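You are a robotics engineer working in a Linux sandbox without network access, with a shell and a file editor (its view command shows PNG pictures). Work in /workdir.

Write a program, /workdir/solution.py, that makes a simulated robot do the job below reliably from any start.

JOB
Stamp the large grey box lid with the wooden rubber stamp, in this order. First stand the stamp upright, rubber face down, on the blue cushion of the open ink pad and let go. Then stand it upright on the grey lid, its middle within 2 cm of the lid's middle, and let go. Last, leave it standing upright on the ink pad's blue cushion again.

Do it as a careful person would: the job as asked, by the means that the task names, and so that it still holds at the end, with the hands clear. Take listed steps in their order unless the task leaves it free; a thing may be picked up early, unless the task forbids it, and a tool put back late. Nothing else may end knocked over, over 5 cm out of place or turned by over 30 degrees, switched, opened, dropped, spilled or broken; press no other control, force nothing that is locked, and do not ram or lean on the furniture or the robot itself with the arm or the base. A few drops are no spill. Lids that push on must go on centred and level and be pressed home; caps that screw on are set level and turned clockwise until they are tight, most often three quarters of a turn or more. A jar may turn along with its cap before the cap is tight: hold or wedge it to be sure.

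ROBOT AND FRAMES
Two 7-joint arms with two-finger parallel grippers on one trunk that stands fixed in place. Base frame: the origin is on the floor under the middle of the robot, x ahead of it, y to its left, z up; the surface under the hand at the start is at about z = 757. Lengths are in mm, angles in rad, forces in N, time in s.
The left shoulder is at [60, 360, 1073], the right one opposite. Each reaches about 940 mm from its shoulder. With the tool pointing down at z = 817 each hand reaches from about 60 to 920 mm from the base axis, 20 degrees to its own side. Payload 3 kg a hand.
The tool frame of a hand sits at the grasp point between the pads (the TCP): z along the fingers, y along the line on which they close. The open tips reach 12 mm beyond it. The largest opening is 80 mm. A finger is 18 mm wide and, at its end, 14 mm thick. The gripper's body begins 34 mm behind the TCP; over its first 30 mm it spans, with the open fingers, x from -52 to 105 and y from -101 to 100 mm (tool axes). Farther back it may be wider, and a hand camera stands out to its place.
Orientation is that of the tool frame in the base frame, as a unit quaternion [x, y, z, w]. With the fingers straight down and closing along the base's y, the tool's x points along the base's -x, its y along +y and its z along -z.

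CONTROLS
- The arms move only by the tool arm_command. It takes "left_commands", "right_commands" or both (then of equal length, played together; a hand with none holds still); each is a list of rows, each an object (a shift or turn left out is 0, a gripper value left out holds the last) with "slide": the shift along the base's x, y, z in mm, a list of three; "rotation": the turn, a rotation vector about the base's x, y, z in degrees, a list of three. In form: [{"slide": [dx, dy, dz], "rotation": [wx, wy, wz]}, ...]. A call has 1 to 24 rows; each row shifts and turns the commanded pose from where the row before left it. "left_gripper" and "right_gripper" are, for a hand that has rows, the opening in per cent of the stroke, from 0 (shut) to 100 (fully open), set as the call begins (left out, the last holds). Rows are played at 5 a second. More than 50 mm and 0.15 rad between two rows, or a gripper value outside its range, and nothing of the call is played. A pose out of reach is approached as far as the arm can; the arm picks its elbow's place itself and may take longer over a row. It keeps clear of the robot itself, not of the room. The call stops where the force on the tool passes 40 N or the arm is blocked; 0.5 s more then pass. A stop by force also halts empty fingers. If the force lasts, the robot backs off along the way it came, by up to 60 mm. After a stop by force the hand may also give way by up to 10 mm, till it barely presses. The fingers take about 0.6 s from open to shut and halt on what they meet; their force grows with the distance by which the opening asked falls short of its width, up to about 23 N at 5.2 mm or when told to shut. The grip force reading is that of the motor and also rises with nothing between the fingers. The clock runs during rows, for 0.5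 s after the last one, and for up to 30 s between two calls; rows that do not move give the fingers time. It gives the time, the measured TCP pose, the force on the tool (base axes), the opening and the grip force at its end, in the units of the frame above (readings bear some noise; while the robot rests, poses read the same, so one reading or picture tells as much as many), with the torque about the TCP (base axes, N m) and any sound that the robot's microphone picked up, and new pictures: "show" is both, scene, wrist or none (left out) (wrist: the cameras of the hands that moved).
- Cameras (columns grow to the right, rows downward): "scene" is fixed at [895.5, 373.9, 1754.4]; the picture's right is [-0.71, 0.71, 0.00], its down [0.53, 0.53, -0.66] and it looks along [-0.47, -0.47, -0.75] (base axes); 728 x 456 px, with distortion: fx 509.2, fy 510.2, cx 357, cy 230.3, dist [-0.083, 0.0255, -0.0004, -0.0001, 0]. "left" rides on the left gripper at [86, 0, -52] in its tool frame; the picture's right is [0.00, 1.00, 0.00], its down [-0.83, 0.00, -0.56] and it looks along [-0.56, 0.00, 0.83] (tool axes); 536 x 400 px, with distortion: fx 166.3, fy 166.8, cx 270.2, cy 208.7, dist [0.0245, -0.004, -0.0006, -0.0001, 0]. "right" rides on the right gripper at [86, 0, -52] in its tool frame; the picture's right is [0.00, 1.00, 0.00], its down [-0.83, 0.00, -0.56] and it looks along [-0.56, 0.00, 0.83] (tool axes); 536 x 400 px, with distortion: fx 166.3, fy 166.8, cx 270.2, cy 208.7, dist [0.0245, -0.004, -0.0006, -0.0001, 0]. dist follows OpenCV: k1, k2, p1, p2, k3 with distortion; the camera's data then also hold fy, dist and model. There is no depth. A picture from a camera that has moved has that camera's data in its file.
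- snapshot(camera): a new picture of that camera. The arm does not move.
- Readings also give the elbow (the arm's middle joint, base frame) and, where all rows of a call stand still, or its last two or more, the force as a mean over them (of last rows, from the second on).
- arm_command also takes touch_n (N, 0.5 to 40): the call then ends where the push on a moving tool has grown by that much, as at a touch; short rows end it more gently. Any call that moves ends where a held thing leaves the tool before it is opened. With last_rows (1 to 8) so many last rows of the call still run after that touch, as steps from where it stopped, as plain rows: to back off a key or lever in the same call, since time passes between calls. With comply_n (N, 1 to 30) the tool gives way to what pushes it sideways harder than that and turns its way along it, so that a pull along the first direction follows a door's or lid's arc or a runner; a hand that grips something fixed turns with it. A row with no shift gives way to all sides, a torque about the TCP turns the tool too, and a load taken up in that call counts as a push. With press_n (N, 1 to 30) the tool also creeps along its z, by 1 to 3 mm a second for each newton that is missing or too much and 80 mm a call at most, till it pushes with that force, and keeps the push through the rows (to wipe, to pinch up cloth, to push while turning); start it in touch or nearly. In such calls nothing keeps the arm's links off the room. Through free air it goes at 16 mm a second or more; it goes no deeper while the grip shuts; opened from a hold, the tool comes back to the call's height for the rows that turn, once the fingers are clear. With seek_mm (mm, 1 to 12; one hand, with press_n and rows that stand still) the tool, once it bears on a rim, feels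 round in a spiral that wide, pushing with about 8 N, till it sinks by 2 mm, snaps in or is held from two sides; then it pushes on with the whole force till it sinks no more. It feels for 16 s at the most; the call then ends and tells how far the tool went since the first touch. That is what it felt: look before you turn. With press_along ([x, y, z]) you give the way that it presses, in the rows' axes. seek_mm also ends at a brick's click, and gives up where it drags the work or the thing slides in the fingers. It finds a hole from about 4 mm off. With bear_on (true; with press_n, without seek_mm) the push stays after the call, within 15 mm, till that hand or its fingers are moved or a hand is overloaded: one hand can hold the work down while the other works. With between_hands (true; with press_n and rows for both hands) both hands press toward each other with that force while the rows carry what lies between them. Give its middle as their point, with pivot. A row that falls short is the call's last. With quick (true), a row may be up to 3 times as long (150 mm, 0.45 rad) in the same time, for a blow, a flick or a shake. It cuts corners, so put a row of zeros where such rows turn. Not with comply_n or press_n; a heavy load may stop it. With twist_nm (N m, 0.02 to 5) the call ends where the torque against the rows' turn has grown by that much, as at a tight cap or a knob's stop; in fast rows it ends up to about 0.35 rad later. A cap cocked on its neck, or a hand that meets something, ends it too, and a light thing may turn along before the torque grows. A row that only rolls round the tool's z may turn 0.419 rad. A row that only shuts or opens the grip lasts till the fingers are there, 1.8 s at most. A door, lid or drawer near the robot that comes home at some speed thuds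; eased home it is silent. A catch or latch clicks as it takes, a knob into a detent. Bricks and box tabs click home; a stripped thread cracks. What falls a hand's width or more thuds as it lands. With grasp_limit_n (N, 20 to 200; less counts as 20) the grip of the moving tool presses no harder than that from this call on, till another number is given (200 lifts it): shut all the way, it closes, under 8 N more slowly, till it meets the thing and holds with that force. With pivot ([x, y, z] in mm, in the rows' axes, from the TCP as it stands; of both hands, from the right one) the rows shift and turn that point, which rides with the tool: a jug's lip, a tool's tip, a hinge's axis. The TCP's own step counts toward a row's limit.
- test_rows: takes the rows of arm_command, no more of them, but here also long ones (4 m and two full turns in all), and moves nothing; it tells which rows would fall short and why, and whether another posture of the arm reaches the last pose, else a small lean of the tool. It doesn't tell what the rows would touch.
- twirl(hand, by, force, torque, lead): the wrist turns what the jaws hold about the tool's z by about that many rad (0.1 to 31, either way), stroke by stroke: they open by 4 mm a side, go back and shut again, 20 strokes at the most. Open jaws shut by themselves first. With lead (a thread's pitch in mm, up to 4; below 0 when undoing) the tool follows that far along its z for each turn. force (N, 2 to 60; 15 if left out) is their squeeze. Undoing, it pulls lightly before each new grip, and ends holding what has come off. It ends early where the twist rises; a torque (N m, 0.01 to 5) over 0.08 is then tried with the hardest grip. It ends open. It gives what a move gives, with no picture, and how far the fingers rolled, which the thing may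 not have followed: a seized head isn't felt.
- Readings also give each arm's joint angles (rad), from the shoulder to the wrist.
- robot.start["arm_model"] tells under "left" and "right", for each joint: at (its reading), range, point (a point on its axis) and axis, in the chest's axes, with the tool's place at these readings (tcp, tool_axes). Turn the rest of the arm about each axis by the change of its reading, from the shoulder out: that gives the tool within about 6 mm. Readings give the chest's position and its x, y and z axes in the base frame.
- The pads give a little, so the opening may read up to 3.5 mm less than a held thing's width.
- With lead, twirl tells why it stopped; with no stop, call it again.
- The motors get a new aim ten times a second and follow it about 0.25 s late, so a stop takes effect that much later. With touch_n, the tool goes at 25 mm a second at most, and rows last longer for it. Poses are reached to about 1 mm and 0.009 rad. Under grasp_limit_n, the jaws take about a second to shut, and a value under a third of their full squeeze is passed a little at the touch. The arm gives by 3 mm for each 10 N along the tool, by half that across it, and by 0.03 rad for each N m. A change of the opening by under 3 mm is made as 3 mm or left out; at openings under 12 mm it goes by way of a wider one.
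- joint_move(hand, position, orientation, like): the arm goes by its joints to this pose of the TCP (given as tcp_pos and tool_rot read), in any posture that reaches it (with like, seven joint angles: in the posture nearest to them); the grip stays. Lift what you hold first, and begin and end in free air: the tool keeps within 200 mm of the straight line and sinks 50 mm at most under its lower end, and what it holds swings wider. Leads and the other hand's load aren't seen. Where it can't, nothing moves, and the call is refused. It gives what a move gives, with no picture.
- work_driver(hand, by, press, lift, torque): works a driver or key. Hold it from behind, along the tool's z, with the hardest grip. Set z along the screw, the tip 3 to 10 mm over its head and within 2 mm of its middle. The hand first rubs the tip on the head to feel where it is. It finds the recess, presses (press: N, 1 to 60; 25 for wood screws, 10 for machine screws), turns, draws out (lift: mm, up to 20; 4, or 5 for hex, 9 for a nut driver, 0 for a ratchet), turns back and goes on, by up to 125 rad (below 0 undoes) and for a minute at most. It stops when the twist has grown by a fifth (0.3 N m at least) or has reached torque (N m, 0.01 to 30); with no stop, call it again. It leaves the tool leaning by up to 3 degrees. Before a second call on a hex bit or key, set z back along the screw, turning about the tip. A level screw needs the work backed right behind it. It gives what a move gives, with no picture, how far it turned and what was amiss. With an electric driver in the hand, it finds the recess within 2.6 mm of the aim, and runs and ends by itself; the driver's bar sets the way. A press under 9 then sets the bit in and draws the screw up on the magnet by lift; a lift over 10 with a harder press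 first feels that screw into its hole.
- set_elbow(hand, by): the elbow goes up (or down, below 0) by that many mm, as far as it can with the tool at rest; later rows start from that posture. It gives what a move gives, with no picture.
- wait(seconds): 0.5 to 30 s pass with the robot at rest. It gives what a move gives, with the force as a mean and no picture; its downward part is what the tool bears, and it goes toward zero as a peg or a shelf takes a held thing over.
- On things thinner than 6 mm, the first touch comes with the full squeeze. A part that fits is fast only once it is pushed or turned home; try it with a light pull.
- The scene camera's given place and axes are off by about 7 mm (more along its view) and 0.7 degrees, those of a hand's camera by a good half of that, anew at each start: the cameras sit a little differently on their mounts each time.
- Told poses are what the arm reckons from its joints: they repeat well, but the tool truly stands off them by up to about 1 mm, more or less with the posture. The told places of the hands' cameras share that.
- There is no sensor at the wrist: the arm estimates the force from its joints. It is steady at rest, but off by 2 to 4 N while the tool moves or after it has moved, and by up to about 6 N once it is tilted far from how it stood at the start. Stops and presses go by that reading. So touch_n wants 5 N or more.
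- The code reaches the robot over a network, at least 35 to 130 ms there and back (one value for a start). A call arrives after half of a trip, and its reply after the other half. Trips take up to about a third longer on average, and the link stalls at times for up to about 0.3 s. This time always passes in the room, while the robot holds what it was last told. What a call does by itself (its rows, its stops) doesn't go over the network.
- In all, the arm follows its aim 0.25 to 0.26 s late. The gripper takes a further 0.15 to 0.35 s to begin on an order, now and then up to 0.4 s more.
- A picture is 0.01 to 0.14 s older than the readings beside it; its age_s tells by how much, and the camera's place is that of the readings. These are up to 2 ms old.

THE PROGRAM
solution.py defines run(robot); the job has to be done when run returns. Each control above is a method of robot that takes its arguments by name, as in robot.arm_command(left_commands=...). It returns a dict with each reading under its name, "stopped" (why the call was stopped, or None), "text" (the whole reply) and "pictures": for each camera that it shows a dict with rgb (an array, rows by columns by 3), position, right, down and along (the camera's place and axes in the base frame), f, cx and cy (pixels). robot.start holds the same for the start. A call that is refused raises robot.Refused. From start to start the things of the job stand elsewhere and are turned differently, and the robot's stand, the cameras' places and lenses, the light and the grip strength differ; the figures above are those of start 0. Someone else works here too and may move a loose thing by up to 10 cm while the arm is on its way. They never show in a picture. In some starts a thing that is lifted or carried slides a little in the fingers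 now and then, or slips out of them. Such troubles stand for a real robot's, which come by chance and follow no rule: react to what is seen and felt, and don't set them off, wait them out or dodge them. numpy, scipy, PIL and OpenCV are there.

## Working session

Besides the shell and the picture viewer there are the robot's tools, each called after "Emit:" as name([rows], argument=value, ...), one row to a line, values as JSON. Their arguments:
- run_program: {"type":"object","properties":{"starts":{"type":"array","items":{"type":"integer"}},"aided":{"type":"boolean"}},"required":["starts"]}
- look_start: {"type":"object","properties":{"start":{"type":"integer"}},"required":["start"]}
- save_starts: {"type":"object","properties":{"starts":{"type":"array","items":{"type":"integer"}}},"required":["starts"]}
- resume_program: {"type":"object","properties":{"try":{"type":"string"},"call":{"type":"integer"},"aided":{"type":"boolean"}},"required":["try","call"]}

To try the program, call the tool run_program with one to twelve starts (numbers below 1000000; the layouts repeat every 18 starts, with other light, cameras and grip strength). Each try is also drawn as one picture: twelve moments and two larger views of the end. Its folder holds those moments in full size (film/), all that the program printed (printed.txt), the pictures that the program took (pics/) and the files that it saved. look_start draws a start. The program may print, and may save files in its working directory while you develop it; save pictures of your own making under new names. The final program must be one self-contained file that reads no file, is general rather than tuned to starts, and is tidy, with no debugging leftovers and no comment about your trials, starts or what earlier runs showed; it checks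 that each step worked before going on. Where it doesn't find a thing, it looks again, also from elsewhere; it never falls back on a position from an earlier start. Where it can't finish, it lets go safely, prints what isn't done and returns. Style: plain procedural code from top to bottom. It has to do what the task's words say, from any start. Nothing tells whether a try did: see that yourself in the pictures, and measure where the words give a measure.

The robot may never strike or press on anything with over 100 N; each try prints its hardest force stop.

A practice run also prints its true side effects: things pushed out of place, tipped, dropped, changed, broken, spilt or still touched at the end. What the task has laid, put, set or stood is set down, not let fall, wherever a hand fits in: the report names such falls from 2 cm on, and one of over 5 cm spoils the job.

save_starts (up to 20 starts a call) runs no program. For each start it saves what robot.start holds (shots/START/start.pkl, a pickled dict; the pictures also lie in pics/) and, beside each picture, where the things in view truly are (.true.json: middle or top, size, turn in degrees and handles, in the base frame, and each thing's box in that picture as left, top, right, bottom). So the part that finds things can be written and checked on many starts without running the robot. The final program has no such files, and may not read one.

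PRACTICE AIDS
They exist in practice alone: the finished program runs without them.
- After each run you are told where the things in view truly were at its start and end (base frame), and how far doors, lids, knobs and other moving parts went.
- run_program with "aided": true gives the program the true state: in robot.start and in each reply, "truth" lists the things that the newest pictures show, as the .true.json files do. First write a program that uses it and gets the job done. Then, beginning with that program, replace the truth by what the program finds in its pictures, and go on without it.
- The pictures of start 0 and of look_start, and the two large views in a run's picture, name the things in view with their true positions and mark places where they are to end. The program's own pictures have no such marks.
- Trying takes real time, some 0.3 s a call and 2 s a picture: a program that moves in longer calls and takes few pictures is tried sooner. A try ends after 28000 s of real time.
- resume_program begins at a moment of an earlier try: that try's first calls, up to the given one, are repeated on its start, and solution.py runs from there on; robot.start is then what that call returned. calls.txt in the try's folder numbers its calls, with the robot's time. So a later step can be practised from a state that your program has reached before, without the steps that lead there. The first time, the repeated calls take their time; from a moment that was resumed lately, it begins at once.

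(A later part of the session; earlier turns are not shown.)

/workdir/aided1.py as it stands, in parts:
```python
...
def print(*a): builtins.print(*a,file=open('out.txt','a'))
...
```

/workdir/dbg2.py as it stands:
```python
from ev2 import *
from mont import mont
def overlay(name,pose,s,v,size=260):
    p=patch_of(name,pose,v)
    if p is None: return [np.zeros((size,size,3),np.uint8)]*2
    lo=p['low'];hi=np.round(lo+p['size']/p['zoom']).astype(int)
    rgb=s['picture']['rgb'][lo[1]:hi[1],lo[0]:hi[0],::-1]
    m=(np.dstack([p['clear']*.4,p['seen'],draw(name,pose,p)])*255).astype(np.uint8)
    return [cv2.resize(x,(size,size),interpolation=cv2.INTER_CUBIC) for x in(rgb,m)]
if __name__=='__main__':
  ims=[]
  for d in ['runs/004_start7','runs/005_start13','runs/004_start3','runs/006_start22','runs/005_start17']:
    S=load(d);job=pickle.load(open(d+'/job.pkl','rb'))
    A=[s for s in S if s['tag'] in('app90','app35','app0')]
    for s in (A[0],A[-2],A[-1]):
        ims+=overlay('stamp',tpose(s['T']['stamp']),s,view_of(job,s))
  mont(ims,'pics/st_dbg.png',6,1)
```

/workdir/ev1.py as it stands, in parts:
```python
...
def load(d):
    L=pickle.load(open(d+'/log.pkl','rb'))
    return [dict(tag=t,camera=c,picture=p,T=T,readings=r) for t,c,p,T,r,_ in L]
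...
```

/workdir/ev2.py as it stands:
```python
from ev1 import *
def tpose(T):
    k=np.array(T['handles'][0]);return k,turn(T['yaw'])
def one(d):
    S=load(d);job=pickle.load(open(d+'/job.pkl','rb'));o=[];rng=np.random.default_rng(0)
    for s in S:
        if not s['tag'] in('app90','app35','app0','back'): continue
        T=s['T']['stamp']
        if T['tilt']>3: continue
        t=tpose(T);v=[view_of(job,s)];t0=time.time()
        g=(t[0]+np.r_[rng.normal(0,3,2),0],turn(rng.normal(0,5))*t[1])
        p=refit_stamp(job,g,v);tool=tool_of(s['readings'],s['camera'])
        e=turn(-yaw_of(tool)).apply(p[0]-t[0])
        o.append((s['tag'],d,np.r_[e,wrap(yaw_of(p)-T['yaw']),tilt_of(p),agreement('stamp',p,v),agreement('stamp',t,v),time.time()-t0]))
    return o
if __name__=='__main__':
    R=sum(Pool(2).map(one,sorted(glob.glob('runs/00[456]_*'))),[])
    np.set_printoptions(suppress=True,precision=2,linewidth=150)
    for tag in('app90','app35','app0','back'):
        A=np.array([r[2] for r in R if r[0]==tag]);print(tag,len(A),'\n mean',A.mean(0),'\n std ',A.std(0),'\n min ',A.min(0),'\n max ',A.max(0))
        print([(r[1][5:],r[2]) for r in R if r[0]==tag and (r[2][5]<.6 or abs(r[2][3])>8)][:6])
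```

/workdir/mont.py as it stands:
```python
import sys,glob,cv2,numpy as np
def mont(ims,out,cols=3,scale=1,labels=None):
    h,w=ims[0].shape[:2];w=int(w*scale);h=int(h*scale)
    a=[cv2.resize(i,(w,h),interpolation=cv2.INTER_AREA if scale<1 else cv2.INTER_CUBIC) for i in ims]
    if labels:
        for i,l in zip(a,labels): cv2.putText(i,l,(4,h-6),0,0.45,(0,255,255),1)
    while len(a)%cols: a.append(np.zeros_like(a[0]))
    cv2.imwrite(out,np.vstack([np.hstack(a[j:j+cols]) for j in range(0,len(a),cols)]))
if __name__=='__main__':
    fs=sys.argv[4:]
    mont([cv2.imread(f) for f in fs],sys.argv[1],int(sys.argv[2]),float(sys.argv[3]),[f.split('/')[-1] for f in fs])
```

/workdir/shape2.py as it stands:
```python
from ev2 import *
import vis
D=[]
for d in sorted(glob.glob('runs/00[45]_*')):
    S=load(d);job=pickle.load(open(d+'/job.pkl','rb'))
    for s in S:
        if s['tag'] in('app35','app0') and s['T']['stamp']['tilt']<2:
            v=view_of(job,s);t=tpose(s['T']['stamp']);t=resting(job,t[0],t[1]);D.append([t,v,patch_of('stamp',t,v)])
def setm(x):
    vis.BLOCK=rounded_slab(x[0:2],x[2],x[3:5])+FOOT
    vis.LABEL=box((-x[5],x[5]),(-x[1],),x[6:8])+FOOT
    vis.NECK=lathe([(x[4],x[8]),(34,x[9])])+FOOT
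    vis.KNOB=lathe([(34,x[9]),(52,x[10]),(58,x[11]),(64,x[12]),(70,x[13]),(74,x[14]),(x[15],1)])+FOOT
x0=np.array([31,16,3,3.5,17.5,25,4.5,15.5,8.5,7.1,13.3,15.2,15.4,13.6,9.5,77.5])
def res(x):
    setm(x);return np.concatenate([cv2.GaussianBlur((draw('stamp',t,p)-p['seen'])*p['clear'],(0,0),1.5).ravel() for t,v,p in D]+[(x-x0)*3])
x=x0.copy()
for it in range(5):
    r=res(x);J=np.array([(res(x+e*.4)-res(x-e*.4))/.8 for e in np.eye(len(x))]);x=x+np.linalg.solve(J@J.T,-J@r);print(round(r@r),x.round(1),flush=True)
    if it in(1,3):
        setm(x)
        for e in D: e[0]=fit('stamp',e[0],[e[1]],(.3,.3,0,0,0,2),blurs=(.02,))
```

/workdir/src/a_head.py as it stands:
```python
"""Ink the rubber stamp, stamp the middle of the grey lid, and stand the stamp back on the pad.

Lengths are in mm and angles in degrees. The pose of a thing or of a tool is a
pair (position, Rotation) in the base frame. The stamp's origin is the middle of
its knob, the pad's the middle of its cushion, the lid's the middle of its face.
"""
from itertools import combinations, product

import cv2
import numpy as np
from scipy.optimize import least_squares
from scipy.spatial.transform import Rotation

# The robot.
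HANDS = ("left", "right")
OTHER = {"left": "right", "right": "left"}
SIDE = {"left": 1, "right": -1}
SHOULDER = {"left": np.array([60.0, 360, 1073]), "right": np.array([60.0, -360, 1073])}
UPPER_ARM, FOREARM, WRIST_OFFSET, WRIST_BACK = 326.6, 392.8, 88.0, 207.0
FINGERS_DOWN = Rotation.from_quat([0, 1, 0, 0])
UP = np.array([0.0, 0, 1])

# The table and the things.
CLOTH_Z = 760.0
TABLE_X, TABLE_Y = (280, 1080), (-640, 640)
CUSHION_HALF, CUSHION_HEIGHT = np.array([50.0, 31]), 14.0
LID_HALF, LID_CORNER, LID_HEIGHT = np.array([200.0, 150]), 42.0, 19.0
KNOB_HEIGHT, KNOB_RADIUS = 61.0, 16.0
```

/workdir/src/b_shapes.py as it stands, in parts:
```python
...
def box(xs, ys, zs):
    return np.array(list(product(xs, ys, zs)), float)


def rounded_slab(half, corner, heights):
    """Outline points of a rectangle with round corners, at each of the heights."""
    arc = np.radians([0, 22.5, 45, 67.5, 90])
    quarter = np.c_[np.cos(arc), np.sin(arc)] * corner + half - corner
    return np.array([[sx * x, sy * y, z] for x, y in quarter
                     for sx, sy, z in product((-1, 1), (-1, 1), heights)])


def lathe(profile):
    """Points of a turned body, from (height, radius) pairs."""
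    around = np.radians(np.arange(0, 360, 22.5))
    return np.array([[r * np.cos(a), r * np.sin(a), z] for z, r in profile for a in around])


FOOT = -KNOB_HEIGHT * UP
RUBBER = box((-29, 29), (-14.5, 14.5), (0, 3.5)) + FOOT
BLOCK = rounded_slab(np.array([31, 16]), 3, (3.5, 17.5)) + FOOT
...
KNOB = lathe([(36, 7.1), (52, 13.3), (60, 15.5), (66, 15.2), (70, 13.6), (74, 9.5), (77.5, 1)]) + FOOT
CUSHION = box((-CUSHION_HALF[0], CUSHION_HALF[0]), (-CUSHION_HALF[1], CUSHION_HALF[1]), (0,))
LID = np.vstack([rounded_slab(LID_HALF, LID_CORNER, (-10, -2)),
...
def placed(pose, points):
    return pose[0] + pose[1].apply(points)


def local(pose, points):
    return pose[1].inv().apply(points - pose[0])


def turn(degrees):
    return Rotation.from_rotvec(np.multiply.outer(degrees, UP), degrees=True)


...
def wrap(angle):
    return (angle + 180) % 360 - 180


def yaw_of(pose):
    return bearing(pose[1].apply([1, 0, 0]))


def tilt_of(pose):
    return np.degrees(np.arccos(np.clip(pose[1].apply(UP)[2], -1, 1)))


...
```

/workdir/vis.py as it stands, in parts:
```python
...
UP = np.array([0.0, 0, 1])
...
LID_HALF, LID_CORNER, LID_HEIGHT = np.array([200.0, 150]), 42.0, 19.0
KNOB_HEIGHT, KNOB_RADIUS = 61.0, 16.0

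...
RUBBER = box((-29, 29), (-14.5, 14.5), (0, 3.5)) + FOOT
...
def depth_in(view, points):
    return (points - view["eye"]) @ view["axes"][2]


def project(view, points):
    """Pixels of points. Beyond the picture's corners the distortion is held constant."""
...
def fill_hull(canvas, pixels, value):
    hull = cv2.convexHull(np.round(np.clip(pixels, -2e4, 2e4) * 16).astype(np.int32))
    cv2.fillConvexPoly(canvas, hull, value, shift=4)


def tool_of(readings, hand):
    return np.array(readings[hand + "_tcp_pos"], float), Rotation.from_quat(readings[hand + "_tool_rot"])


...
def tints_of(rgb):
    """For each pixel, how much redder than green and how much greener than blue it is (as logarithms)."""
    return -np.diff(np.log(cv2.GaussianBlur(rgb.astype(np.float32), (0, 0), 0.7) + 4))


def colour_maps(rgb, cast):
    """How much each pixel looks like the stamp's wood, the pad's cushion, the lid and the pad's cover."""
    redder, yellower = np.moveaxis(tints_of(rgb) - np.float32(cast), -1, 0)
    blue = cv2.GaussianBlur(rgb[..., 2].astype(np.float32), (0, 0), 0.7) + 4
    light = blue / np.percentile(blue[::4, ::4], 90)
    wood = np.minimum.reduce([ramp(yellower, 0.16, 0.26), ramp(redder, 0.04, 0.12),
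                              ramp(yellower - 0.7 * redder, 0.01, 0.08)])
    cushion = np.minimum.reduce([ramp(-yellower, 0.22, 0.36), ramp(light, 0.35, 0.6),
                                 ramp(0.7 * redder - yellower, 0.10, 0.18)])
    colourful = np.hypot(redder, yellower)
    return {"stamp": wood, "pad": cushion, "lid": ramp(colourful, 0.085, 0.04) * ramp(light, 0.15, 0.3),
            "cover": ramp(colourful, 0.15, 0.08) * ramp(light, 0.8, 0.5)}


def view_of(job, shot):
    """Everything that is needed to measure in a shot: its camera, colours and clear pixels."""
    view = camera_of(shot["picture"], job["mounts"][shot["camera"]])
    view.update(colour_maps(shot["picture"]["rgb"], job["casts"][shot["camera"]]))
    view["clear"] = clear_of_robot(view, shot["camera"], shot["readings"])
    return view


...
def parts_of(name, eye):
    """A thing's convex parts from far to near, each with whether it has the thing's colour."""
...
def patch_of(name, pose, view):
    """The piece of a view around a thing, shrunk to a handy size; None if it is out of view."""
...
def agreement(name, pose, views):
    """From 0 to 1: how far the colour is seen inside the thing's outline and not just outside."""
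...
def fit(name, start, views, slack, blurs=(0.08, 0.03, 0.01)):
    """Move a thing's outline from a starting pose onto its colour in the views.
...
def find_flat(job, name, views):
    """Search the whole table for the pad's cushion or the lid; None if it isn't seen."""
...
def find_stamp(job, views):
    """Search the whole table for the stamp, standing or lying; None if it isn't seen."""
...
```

```bash
cd /workdir && python3 - <<'E'
s=open('src/b_shapes.py').read()
a=s.index('RUBBER =');b=s.index('CUSHION =')
s=s[:a]+'''RUBBER = box((-29, 29), (-13.5, 13.5), (0, 7)) + FOOT
BLOCK = rounded_slab(np.array([30, 14.3]), 3, (7, 15.3)) + FOOT
LABEL = box((-25.2, 25.2), (-14.3,), (6.5, 13.7)) + FOOT
NECK = lathe([(15.3, 8.9), (34, 5.7)]) + FOOT
KNOB = lathe([(34, 5.7), (52, 12.1), (58, 14.5), (64, 14.7), (70, 12.3), (74, 6), (75.2, 1)]) + FOOT
'''+s[b:]
open('src/b_shapes.py','w').write(s)
E
sed -i 's/61.0, 16.0/61.0, 15.0/' src/a_head.py; cat src/[a-d]_*.py > vis.py; OMP_NUM_THREADS=1 python3 ev2.py
```

```text
app90 93 
 mean [-0.2  -0.27  0.05  0.01  0.55  0.93  0.89  0.03] 
 std  [0.96 0.9  0.87 0.9  0.32 0.01 0.04 0.01] 
 min  [-2.88 -3.2  -1.62 -1.92  0.04  0.89  0.72  0.02] 
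 max  [1.85 2.94 1.98 2.53 1.74 0.95 0.94 0.04]
[]
app35 93 
 mean [ 0.07 -0.33  0.29 -0.05  0.59  0.94  0.89  0.04] 
 std  [1.12 0.83 1.11 0.68 0.31 0.01 0.04 0.01] 
 min  [-2.33 -2.78 -1.8  -2.23  0.08  0.91  0.74  0.02] 
 max  [2.82 2.3  2.99 1.7  1.42 0.96 0.94 0.06]
[]
app0 93 
 mean [-0.32 -0.4  -0.36 -0.1   0.6   0.93  0.88  0.04] 
 std  [1.27 0.86 0.93 0.65 0.36 0.02 0.04 0.01] 
 min  [-4.54 -2.81 -2.24 -2.58  0.03  0.79  0.73  0.03] 
 max  [2.17 2.46 3.25 1.88 2.29 0.95 0.93 0.07]
[]
back 87 
 mean [-0.42 -0.25 -0.09  0.09  0.63  0.93  0.89  0.03] 
 std  [0.9  0.79 0.83 0.89 0.36 0.01 0.03 0.  ] 
 min  [-3.   -2.81 -1.65 -2.    0.06  0.89  0.76  0.02] 
 max  [2.32 1.4  2.12 2.56 1.46 0.95 0.94 0.04]
[]
```

```bash
cd /workdir && cat > ev3.py <<'E'
from ev2 import *
from dbg2 import overlay
from mont import mont
def one(d):
    S=load(d);job=pickle.load(open(d+'/job.pkl','rb'));o=[];hand=None
    for i,s in enumerate(S):
        if s['tag']=='app0':
            hand=s['camera'];tool=tool_of(s['readings'],hand);t=tpose(s['T']['stamp']);held=(local(tool,t[0]),tool[1].inv()*t[1])
        if s['tag'] in('lifted','hover') and s['camera']==hand:
            w=s['readings'][hand+'_grip_width']
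            if w<5: continue
            T=s['T']['stamp'];tool=tool_of(s['readings'],hand);g=(placed(tool,held[0]),tool[1]*held[1]);v=[view_of(job,s)]
            p=fit('stamp',g,v,(6,6,10,8,8,15));k=np.array(T['handles'][0])
            e=turn(-yaw_of(tool)).apply(p[0]-k);mid=placed(p,FOOT+39*UP)-T['centre']
            foot=placed(p,RUBBER)[:,2].min()-T['foot_top_z'][0]
            o.append((s['tag'],d,np.r_[e,wrap(yaw_of(p)-T['yaw']),tilt_of(p),T['tilt'],foot,agreement('stamp',p,v),agreement('stamp',g,v),w,np.linalg.norm(k-g[0])],overlay('stamp',p,s,v[0])))
    return o
if __name__=='__main__':
    R=sum(Pool(2).map(one,sorted(glob.glob('runs/00[456]_*'))),[])
    np.set_printoptions(suppress=True,precision=2,linewidth=150)
    print('ex ey ez yaw tilt truetilt foot agr agr_guess width slid')
    for k in('004 005','006'):
        A=np.array([r[2] for r in R if r[1][5:8] in k]);print(k,len(A),'\n mean',A.mean(0),'\n std ',A.std(0),'\n min ',A.min(0),'\n max ',A.max(0))
    B=[r for r in R if r[2][10]>3 or r[2][5]>3 or r[2][4]>4]
    for r in B: print(r[0],r[1][5:],r[2])
    mont(sum([r[3] for r in (B[-12:]+R[-3:])],[]),'pics/held.png',6,1)
E
OMP_NUM_THREADS=1 python3 ev3.py
```

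```text
ex ey ez yaw tilt truetilt foot agr agr_guess width slid
004 005 133 
 mean [-0.64 -0.41 -0.6   0.1   1.71  0.62 -1.14  0.93  0.86 29.82  1.74] 
 std  [1.61 0.76 1.24 1.78 1.84 1.12 1.39 0.02 0.13 0.76 3.26] 
 min  [-5.51 -2.54 -3.12 -2.39  0.08  0.   -5.55  0.85  0.12 25.1   0.14] 
 max  [ 4.17  2.    2.75 14.66 13.75  7.    2.55  0.95  0.94 31.6  21.32]
006 36 
 mean [-0.4  -0.58 -1.05  0.13  1.54  0.53 -1.45  0.93  0.88 26.91  1.54] 
 std  [1.6  0.84 0.61 2.18 1.55 0.5  0.65 0.02 0.05 0.97 1.24] 
 min  [-3.76 -2.65 -2.28 -1.77  0.21  0.   -2.96  0.85  0.69 24.    0.12] 
 max  [ 1.97  0.89  0.34 12.54  9.64  1.    0.21  0.95  0.93 28.2   5.46]
lifted 004_start1 [-5.51 -0.19 -2.09 12.22 13.75  0.   -5.55  0.85  0.69 30.3   1.72]
hover 004_start8 [-0.6  -0.75 -1.49 -0.08  3.71  4.   -1.37  0.93  0.72 29.8   2.2 ]
hover 004_start8 [ 0.23 -0.98  0.28 -0.22  5.23  5.    0.21  0.95  0.79 29.6   2.09]
lifted 004_start8 [ 0.57 -0.89  0.55 -0.31  0.73  0.    0.14  0.95  0.77 31.5   4.45]
hover 004_start8 [-2.04 -0.72 -1.87  0.77  1.62  0.   -2.75  0.92  0.74 30.1   4.26]
lifted 005_start13 [ 0.58  0.55  0.29  0.04  1.83  1.    0.8   0.93  0.16 31.6  17.41]
hover 005_start14 [-1.62  0.16 -0.9  -0.17  6.27  6.   -0.73  0.93  0.7  29.7   2.75]
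lifted 005_start16 [ 2.    0.19  1.7   0.13  1.47  0.    1.23  0.94  0.13 25.4  21.32]
lifted 005_start19 [-3.39  1.17  0.95 14.66 13.55  0.   -3.76  0.85  0.76 29.8   1.38]
hover 005_start19 [ 3.22  0.09  1.76 -1.12  1.11  0.    1.2   0.95  0.12 25.1  20.07]
hover 005_start21 [-0.34  0.15 -1.16  0.11  5.69  5.   -0.81  0.92  0.81 29.2   2.15]
hover 005_start22 [-0.14 -0.95 -0.3   0.38  6.93  7.   -0.68  0.94  0.19 25.6  20.5 ]
lifted 005_start22 [-4.08 -1.37 -2.11  0.15  4.29  1.   -3.29  0.93  0.91 29.7   1.29]
lifted 006_start19 [-3.04  0.68  0.16 12.54  9.64  1.   -2.27  0.85  0.74 28.2   0.71]
hover 006_start20 [-1.64 -1.3  -1.32 -1.77  1.64  1.   -0.97  0.95  0.69 24.1   5.3 ]
hover 006_start22 [ 0.16 -1.5  -0.94 -0.1   1.73  1.   -0.88  0.95  0.8  24.    5.46]
hover 006_start4 [ 0.93 -0.53 -0.78 -0.38  1.36  1.   -0.46  0.95  0.85 24.1   5.09]
```

View /workdir/pics/held.png

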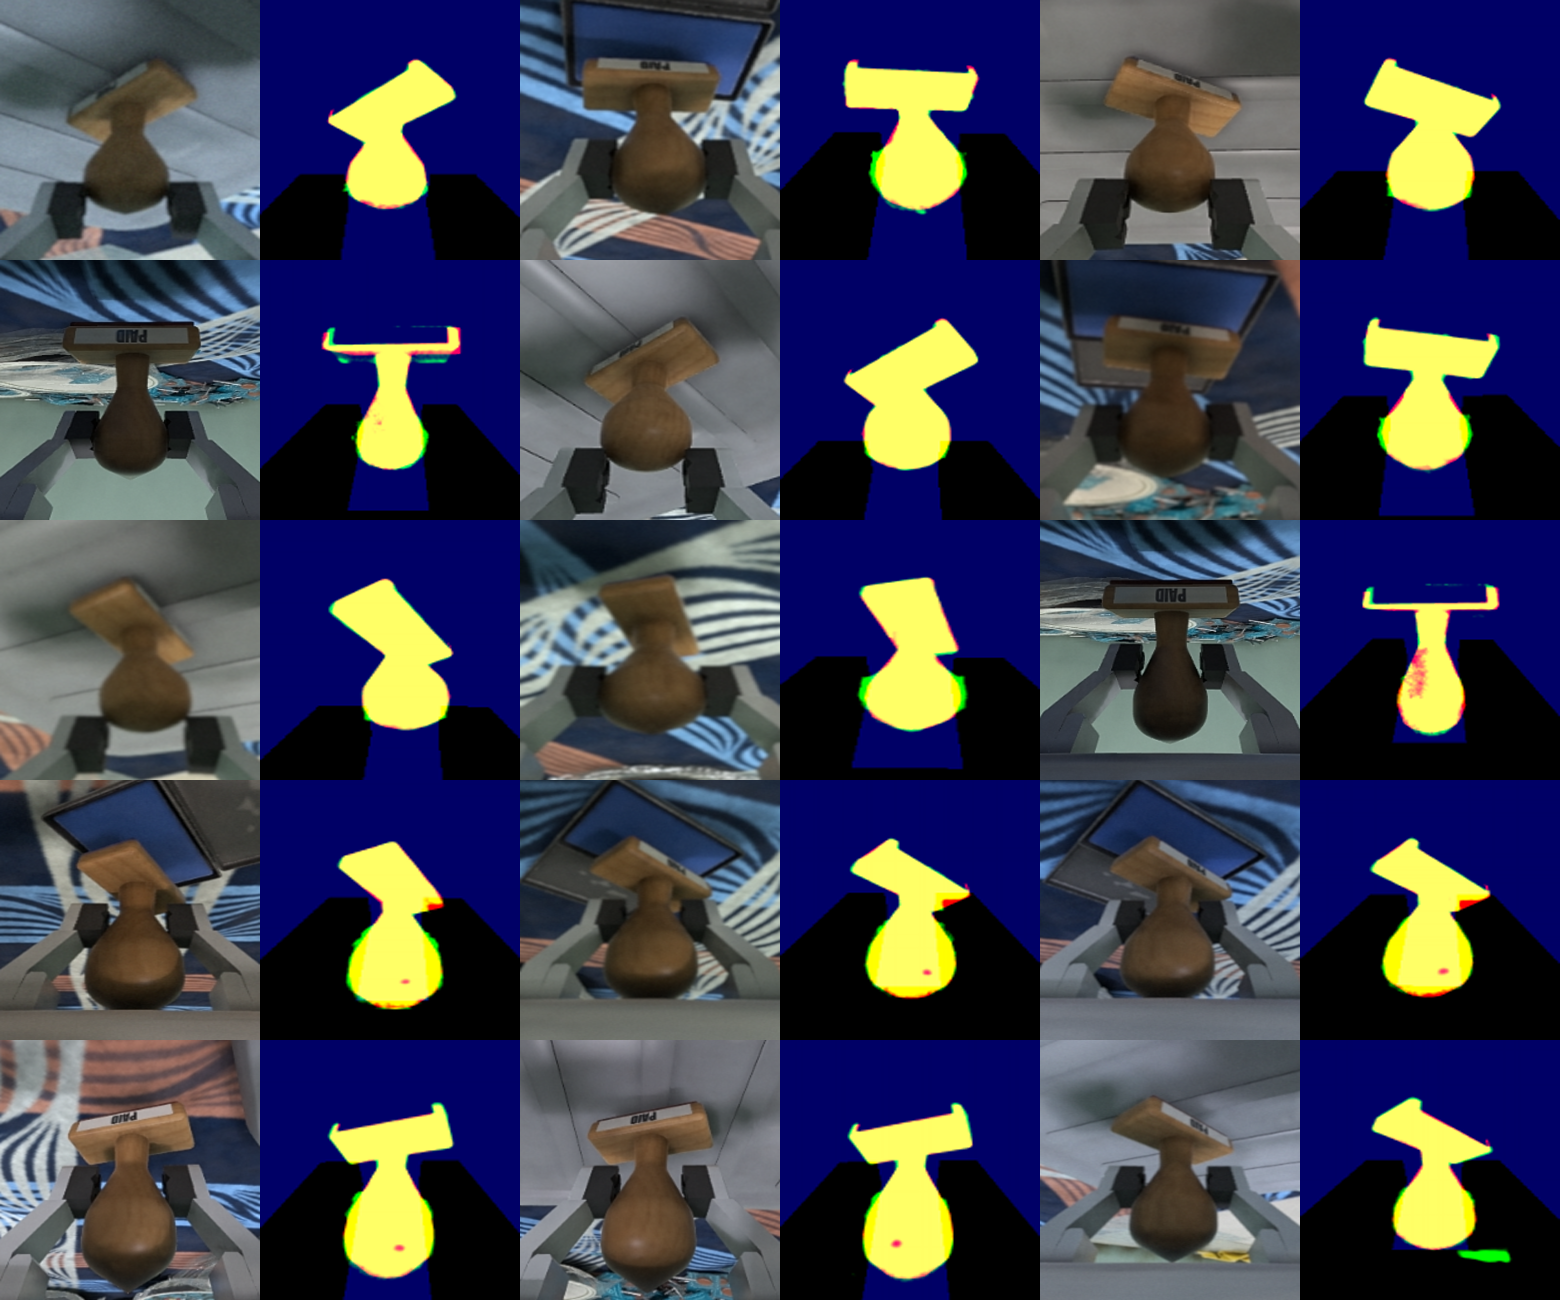

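```bash
cd /workdir && cat > dbg3.py <<'E'
from ev2 import *
edges=np.linspace(-.8,1.0,361)
H={k:np.zeros((360,360)) for k in('wood','graze','other','pad')}
for d in sorted(glob.glob('runs/00[45]_*')):
    S=load(d);job=pickle.load(open(d+'/job.pkl','rb'))
    for s in S:
        T=s['T']['stamp']
        if T['tilt']>1 or s['tag'] not in('app90','app0','lifted','cal'): continue
        v=view_of(job,s);t=tpose(T);c=tints_of(s['picture']['rgb'])-job['casts'][s['camera']]
        m=np.zeros(c.shape[:2],np.uint8);al=m.copy()
        for part,col in parts_of('stamp',local(t,v['eye'])):
            if depth_in(v,placed(t,part)).min()>5: fill_hull(m,project(v,placed(t,part)),int(col));fill_hull(al,project(v,placed(t,part)),1)
        P=s['T']['pad'];pm=np.zeros_like(m);pp=placed((np.array(P['top']),turn(P['yaw'])),CUSHION)
        if depth_in(v,pp).min()>5: fill_hull(pm,project(v,pp),1)
        K=np.ones((5,5),np.uint8)
        graze=local(t,v['eye'])[2]<0
        for k,mm in(('graze' if graze else 'wood',cv2.erode(m,K)),('other',1-cv2.dilate(al|pm,K,iterations=2)),('pad',cv2.erode(pm*(1-al),K))):
            H[k]+=np.histogram2d(*c[(mm*v['clear'])>0].T,bins=(edges,edges))[0]
f=lambda h:np.clip(np.log1p(h/h.sum()*3e5)*45,0,255).T[::-1]
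im=np.hstack([np.dstack([f(H['other']),f(H['wood']),f(H['graze'])]),np.dstack([f(H['other']),f(H['pad']),0*f(H['pad'])])]).astype(np.uint8)
im=cv2.resize(im,None,fx=2,fy=2,interpolation=0)
for x in np.arange(-.8,1,.2):
    p=int(round((x+.8)/1.8*720))
    for o in(0,720): cv2.line(im,(p+o,0),(p+o,720),(90,90,90),1);cv2.putText(im,'%.1f'%x,(p+o,715),0,.4,(255,255,255))
    cv2.line(im,(0,720-p),(1440,720-p),(90,90,90),1);cv2.putText(im,'%.1f'%x,(0,720-p),0,.4,(255,255,255))
cv2.imwrite('pics/tints.png',im)
E
python3 dbg3.py
```

```text
(no output)
```

View /workdir/pics/tints.png

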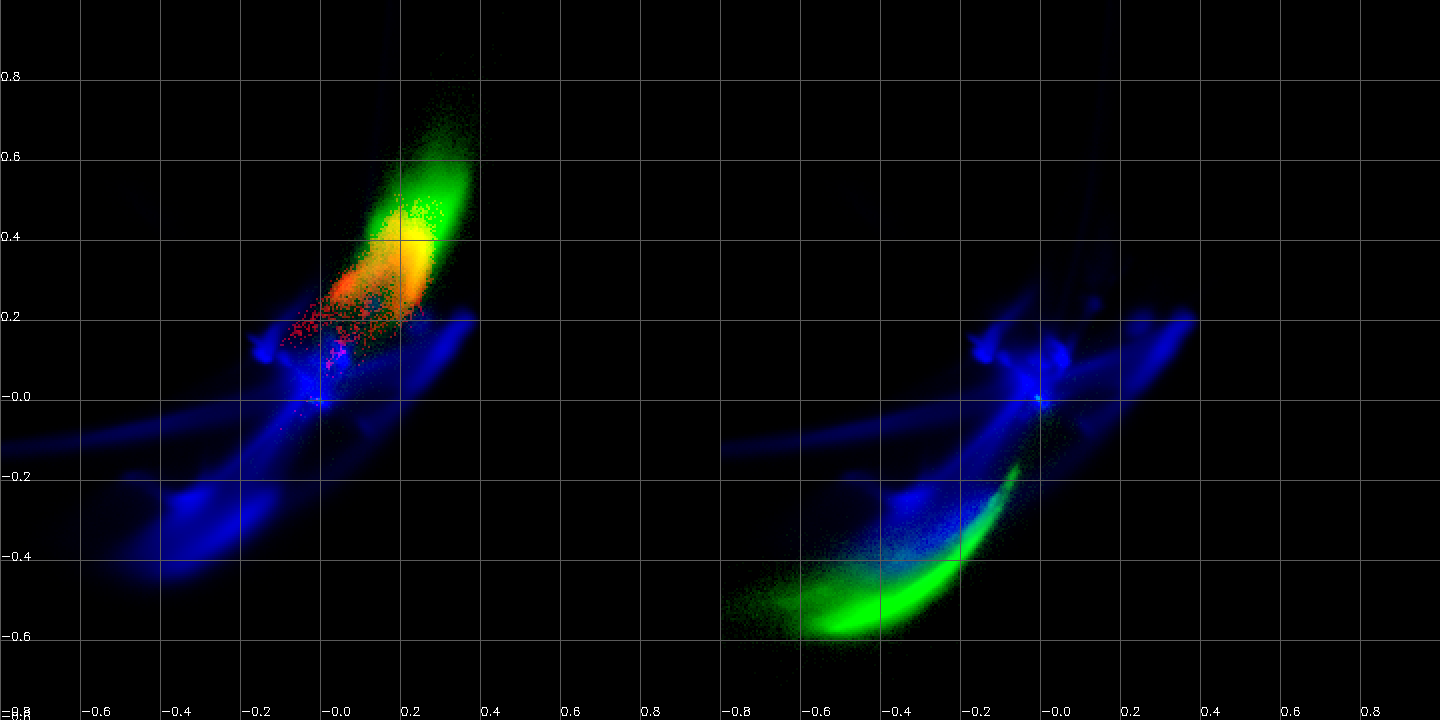

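```bash
cd /workdir && sed -i 's/ramp(redder, 0.04, 0.12)/ramp(redder, -0.03, 0.03)/' src/c_camera.py && cat src/[a-d]_*.py > vis.py && OMP_NUM_THREADS=1 python3 ev3.py | grep -v hover; cat > ev4.py <<'E'
from ev2 import *
from dbg2 import overlay
from mont import mont
def one(d):
    S=load(d);job=pickle.load(open(d+'/job.pkl','rb'));o=[];rng=np.random.default_rng(1);ims=[];txt=''
    H=[s for s in S if s['tag']=='hover']
    for i in range(0,len(H),3):
        T=H[i]['T'];tcp=np.array(H[i]['readings'][H[i]['camera']+'_tcp_pos'])
        name='pad' if np.linalg.norm(tcp[:2]-T['pad']['top'][:2])<30 else 'lid' if np.linalg.norm(tcp[:2]-T['lid']['centre'][:2])<30 else None
        if not name: continue
        V=[view_of(job,s) for s in H[i:i+3]];c=np.array(T[name].get('top',T[name].get('centre')))
        for k,v in(('own',V[:1]),('all',V)):
            t0=time.time();p=fit(name,job[name],v,(5,5,0,0,0,3),blurs=(.03,.01))
            off=(job[name][0]+turn(rng.uniform(0,360)).apply([15,0,0]),job[name][1])
            o.append((name+k,d,np.r_[p[0][:2]-c[:2],(yaw_of(p)-T[name]['yaw']+90)%180-90,agreement(name,p,v),agreement(name,job[name],v),agreement(name,off,v),time.time()-t0]))
        t0=time.time();p=find_flat(job,name,V)
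        o.append((name+'find',d,np.r_[p[0][:2]-c[:2],(yaw_of(p)-T[name]['yaw']+90)%180-90,agreement(name,p,V),abs(wrap(yaw_of(p)-yaw_of(job[name])))>90,0,time.time()-t0] if p else np.array([0,0,0,0,0,1,0.])))
    F=[s for s in S if s['tag']=='fallen']
    if F:
      T=F[-1]['T']['stamp'];k=np.array(T['handles'][0]);ax=k-T['centre'];ax/=np.linalg.norm(ax)
      for sub in (F,F[1:2],F[2:3],F[3:]):
        V=[view_of(job,s) for s in sub];t0=time.time();p=find_stamp(job,V)
        txt+='%s %d %s\n'%(d,len(sub),'NONE' if p is None else '%s ang %.1f tilt %.0f/%d agr %.2f t %.1f'%((p[0]-k).round(1),np.degrees(np.arccos(ax@p[1].apply(UP))),tilt_of(p),T['tilt'],agreement('stamp',p,V),time.time()-t0))
        if p and len(sub)>1:
            for s,v in list(zip(sub,V))[1:]: ims+=overlay('stamp',p,s,v)
    return o,txt,ims
if __name__=='__main__':
    Z=Pool(2).map(one,sorted(glob.glob('runs/00[456]_*')));R=sum([z[0] for z in Z],[])
    np.set_printoptions(suppress=True,precision=2,linewidth=150)
    for tag in('padown','padall','padfind','lidown','lidall','lidfind'):
        A=np.array([r[2] for r in R if r[0]==tag]);print(tag,len(A),'\n mean',A.mean(0),'\n std ',A.std(0),'\n min ',A.min(0),'\n max ',A.max(0))
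    print(''.join(z[1] for z in Z));mont(sum([z[2] for z in Z],[]),'pics/fallen.png',6,.8)
E
OMP_NUM_THREADS=1 python3 ev4.py
```

```text
ex ey ez yaw tilt truetilt foot agr agr_guess width slid
004 005 133 
 mean [-0.23 -0.37  0.2  -0.02  1.4   0.62 -0.26  0.94  0.86 29.82  1.74] 
 std  [1.42 0.75 1.08 0.71 1.07 1.12 1.19 0.01 0.13 0.76 3.26] 
 min  [-3.67 -2.46 -2.   -2.02  0.07  0.   -2.76  0.87  0.12 25.1   0.14] 
 max  [ 4.45  2.2   3.08  1.83  6.69  7.    2.97  0.95  0.94 31.6  21.32]
006 36 
 mean [-0.07 -0.57 -0.57 -0.16  1.38  0.53 -0.92  0.93  0.88 26.91  1.54] 
 std  [1.53 0.83 0.58 0.82 0.88 0.5  0.54 0.02 0.05 0.97 1.24] 
 min  [-3.43 -2.41 -1.78 -1.6   0.4   0.   -2.32  0.84  0.69 24.    0.12] 
 max  [ 2.24  0.88  0.73  3.08  5.09  1.    0.41  0.95  0.94 28.2   5.46]
lifted 004_start8 [ 0.46 -0.82  0.54 -0.22  0.58  0.    0.23  0.95  0.78 31.5   4.45]
lifted 005_start13 [ 0.32  0.58  0.87  0.24  1.14  1.    1.46  0.94  0.17 31.6  17.41]
lifted 005_start16 [ 2.19  0.28  2.39  0.12  1.12  0.    2.02  0.95  0.13 25.4  21.32]
lifted 006_start19 [-2.84  0.64  0.73  3.08  5.09  1.   -0.41  0.84  0.75 28.2   0.71]
padown 57 
 mean [5.93 5.37 4.67 0.43 0.48 0.23 0.03] 
 std  [7.02 7.18 7.75 0.24 0.18 0.12 0.01] 
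 min  [ -1.29  -5.15 -12.43   0.04   0.21   0.01   0.01] 
 max  [28.31 23.85 27.45  0.91  0.89  0.53  0.04]
padall 57 
 mean [4.13 4.01 2.78 0.46 0.48 0.19 0.04] 
 std  [4.49 5.41 6.14 0.19 0.16 0.13 0.01] 
 min  [ -0.52  -2.51 -12.54   0.12   0.27  -0.04   0.02] 
 max  [21.87 19.01 23.08  0.88  0.85  0.53  0.07]
padfind 57 
 mean [0.54 0.28 0.16 0.25 0.   0.61 0.16] 
 std  [0.91 1.3  1.09 0.33 0.   0.49 0.2 ] 
 min  [-0.23 -1.97 -1.3   0.    0.    0.    0.  ] 
 max  [4.05 6.6  7.81 0.88 0.   1.   0.44]
lidown 27 
 mean [1.17 1.49 0.11 0.83 0.81 0.71 0.01] 
 std  [2.85 4.18 1.73 0.05 0.07 0.08 0.  ] 
 min  [-5.3  -4.13 -3.18  0.73  0.66  0.53  0.01] 
 max  [ 7.85 13.58  3.73  0.93  0.93  0.85  0.02]
lidall 27 
 mean [-0.67  0.57  0.04  0.8   0.8   0.71  0.03] 
 std  [1.34 2.29 1.02 0.09 0.09 0.09 0.01] 
 min  [-2.4  -3.95 -3.71  0.51  0.51  0.46  0.02] 
 max  [3.83 4.33 1.48 0.87 0.87 0.81 0.04]
lidfind 27 
 mean [-0.69  0.44  0.11  0.76  0.    0.07  0.12] 
 std  [1.25 2.19 0.94 0.22 0.   0.26 0.03] 
 min  [-2.61 -3.88 -3.42  0.    0.    0.    0.  ] 
 max  [3.02 4.26 1.49 0.87 0.   1.   0.14]
runs/004_start4 4 [-2.2  1.6 -0.7] ang 1.8 tilt 92/89 agr 0.77 t 3.1
runs/004_start4 1 [ 0.2 -1.2 -3. ] ang 1.3 tilt 89/89 agr 0.76 t 0.8
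runs/004_start4 1 [ 0.8  1.9 -4.7] ang 1.4 tilt 91/89 agr 0.77 t 0.8
runs/004_start4 1 [-1.1  4.  -3.4] ang 4.5 tilt 94/89 agr 0.81 t 0.9
runs/005_start13 4 [ 1.1  0.2 -1.3] ang 0.3 tilt 93/92 agr 0.77 t 3.2
runs/005_start13 1 [ 5.3 -1.6 -7.1] ang 4.0 tilt 96/92 agr 0.88 t 0.7
runs/005_start13 1 [ 4.1  2.4 -5.9] ang 1.2 tilt 94/92 agr 0.89 t 0.8
runs/005_start13 1 [ 0.5  3.3 -3.6] ang 2.1 tilt 93/92 agr 0.87 t 0.7
runs/005_start16 4 [ 0.  -0.2  0.3] ang 1.8 tilt 86/85 agr 0.89 t 3.1
runs/005_start16 1 [ 2.9 -1.1 -3. ] ang 1.2 tilt 87/85 agr 0.91 t 0.8
runs/005_start16 1 [ 1.9  1.3 -2.1] ang 1.7 tilt 86/85 agr 0.90 t 0.8
runs/005_start16 1 [ 0.4 -0.4  0.8] ang 3.7 tilt 84/85 agr 0.89 t 0.8
runs/005_start20 4 [ 0.9  1.8 -0.2] ang 2.1 tilt 95/94 agr 0.84 t 3.2
runs/005_start20 1 [0.7 2.1 0.9] ang 1.1 tilt 93/94 agr 0.86 t 0.7
runs/005_start20 1 [0.4 1.7 0.6] ang 2.0 tilt 91/94 agr 0.83 t 0.8
runs/005_start20 1 [-2.3 -0.1  3.7] ang 5.3 tilt 98/94 agr 0.84 t 0.9
runs/006_start16 4 [ 1.9 -0.1  0.7] ang 2.3 tilt 89/89 agr 0.85 t 3.1
runs/006_start16 1 [0.9 0.5 0.7] ang 2.0 tilt 91/89 agr 0.89 t 0.7
runs/006_start16 1 [1.4 0.5 0.1] ang 2.2 tilt 91/89 agr 0.89 t 0.7
runs/006_start16 1 [ 0.7 -3.3  4.8] ang 3.9 tilt 88/89 agr 0.87 t 0.8
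runs/006_start4 4 [-2.4  1.3  1.6] ang 1.2 tilt 107/108 agr 0.85 t 3.1
runs/006_start4 1 [-4.4  1.6  3. ] ang 2.0 tilt 106/108 agr 0.82 t 0.9
runs/006_start4 1 [-2.9  1.6  2.3] ang 1.4 tilt 107/108 agr 0.89 t 0.7
runs/006_start4 1 [-2.4 -0.2  3.7] ang 2.5 tilt 109/108 agr 0.90 t 0.7
```

View /workdir/pics/fallen.png

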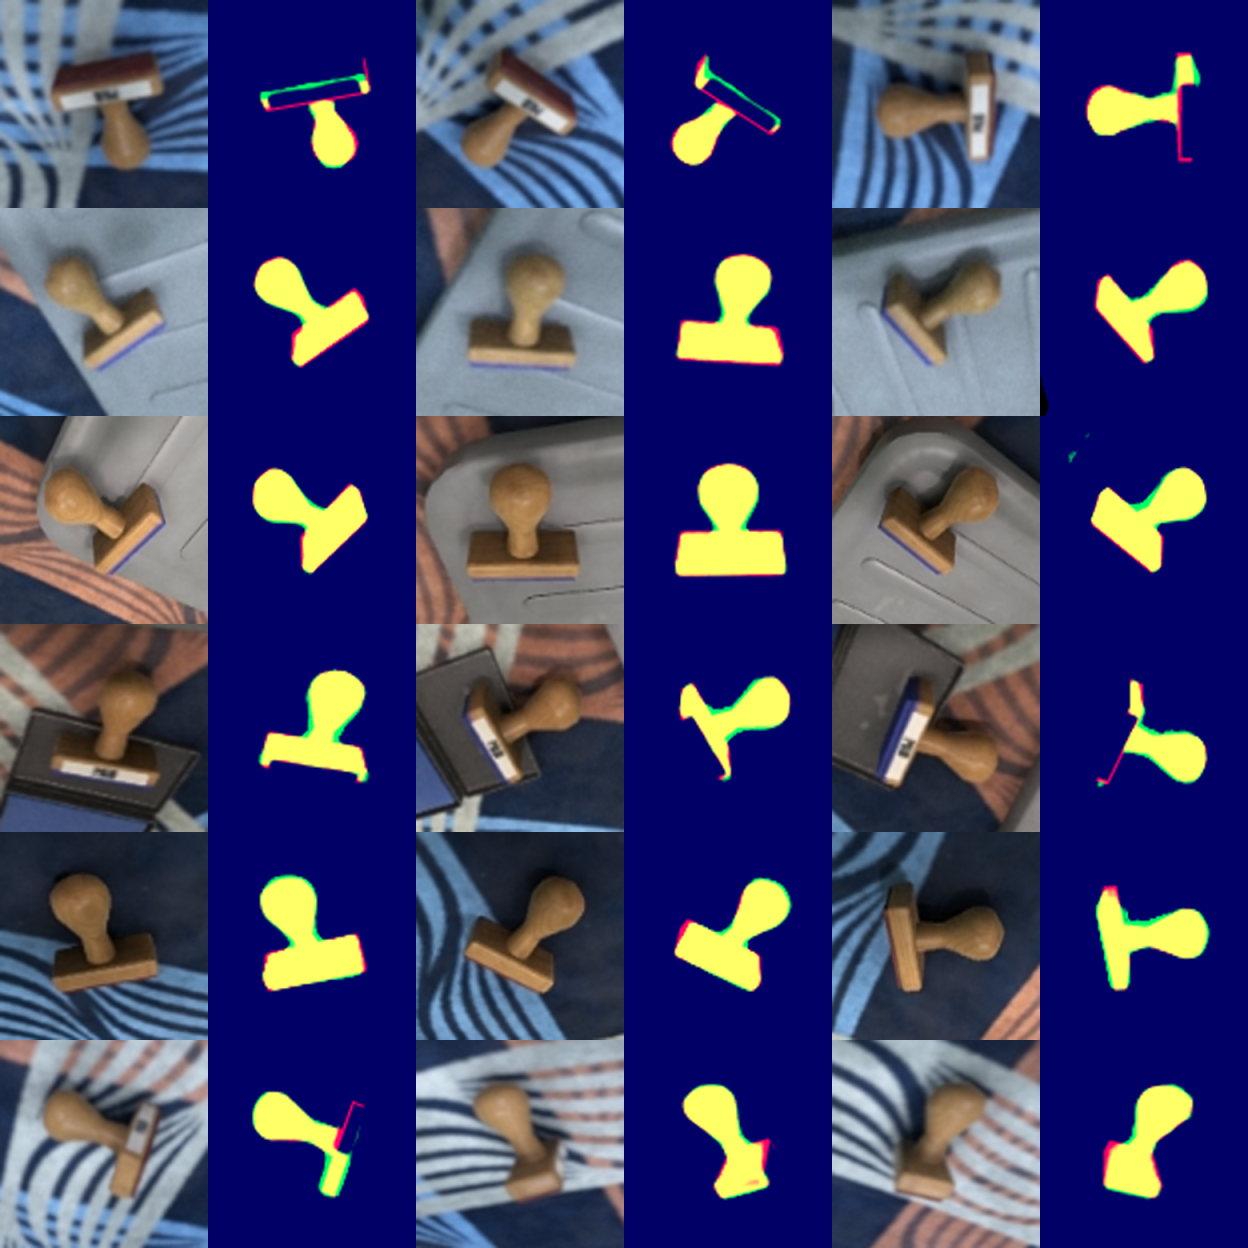

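```bash
cd /workdir && cat > dbg4.py <<'E'
from ev2 import *
from dbg2 import overlay
from mont import mont
ims=[]
for d in sorted(glob.glob('runs/00[45]_*'))[int(sys.argv[1])::2]:
    S=load(d);job=pickle.load(open(d+'/job.pkl','rb'))
    s=[s for s in S if s['tag']=='hover'][0];v=view_of(job,s);P=s['T']['pad'];pose=(np.array(P['top']),turn(P['yaw']))
    o=overlay('pad',pose,s,v)
    p=patch_of('pad',pose,v)
    if p is None: continue
    lo=p['low'];hi=np.round(lo+p['size']/p['zoom']).astype(int)
    c=(tints_of(s['picture']['rgb'])-job['casts'][s['camera']])[lo[1]:hi[1],lo[0]:hi[0]]
    f=np.clip((0.55*c[...,0]-c[...,1]-.1)*1000,0,255).astype(np.uint8)
    ims+=o+[cv2.resize(cv2.applyColorMap(f,cv2.COLORMAP_JET),(260,260))]
mont(ims,'pics/padhover.png',6,.9)
E
python3 dbg4.py 0
```

```text
(no output)
```

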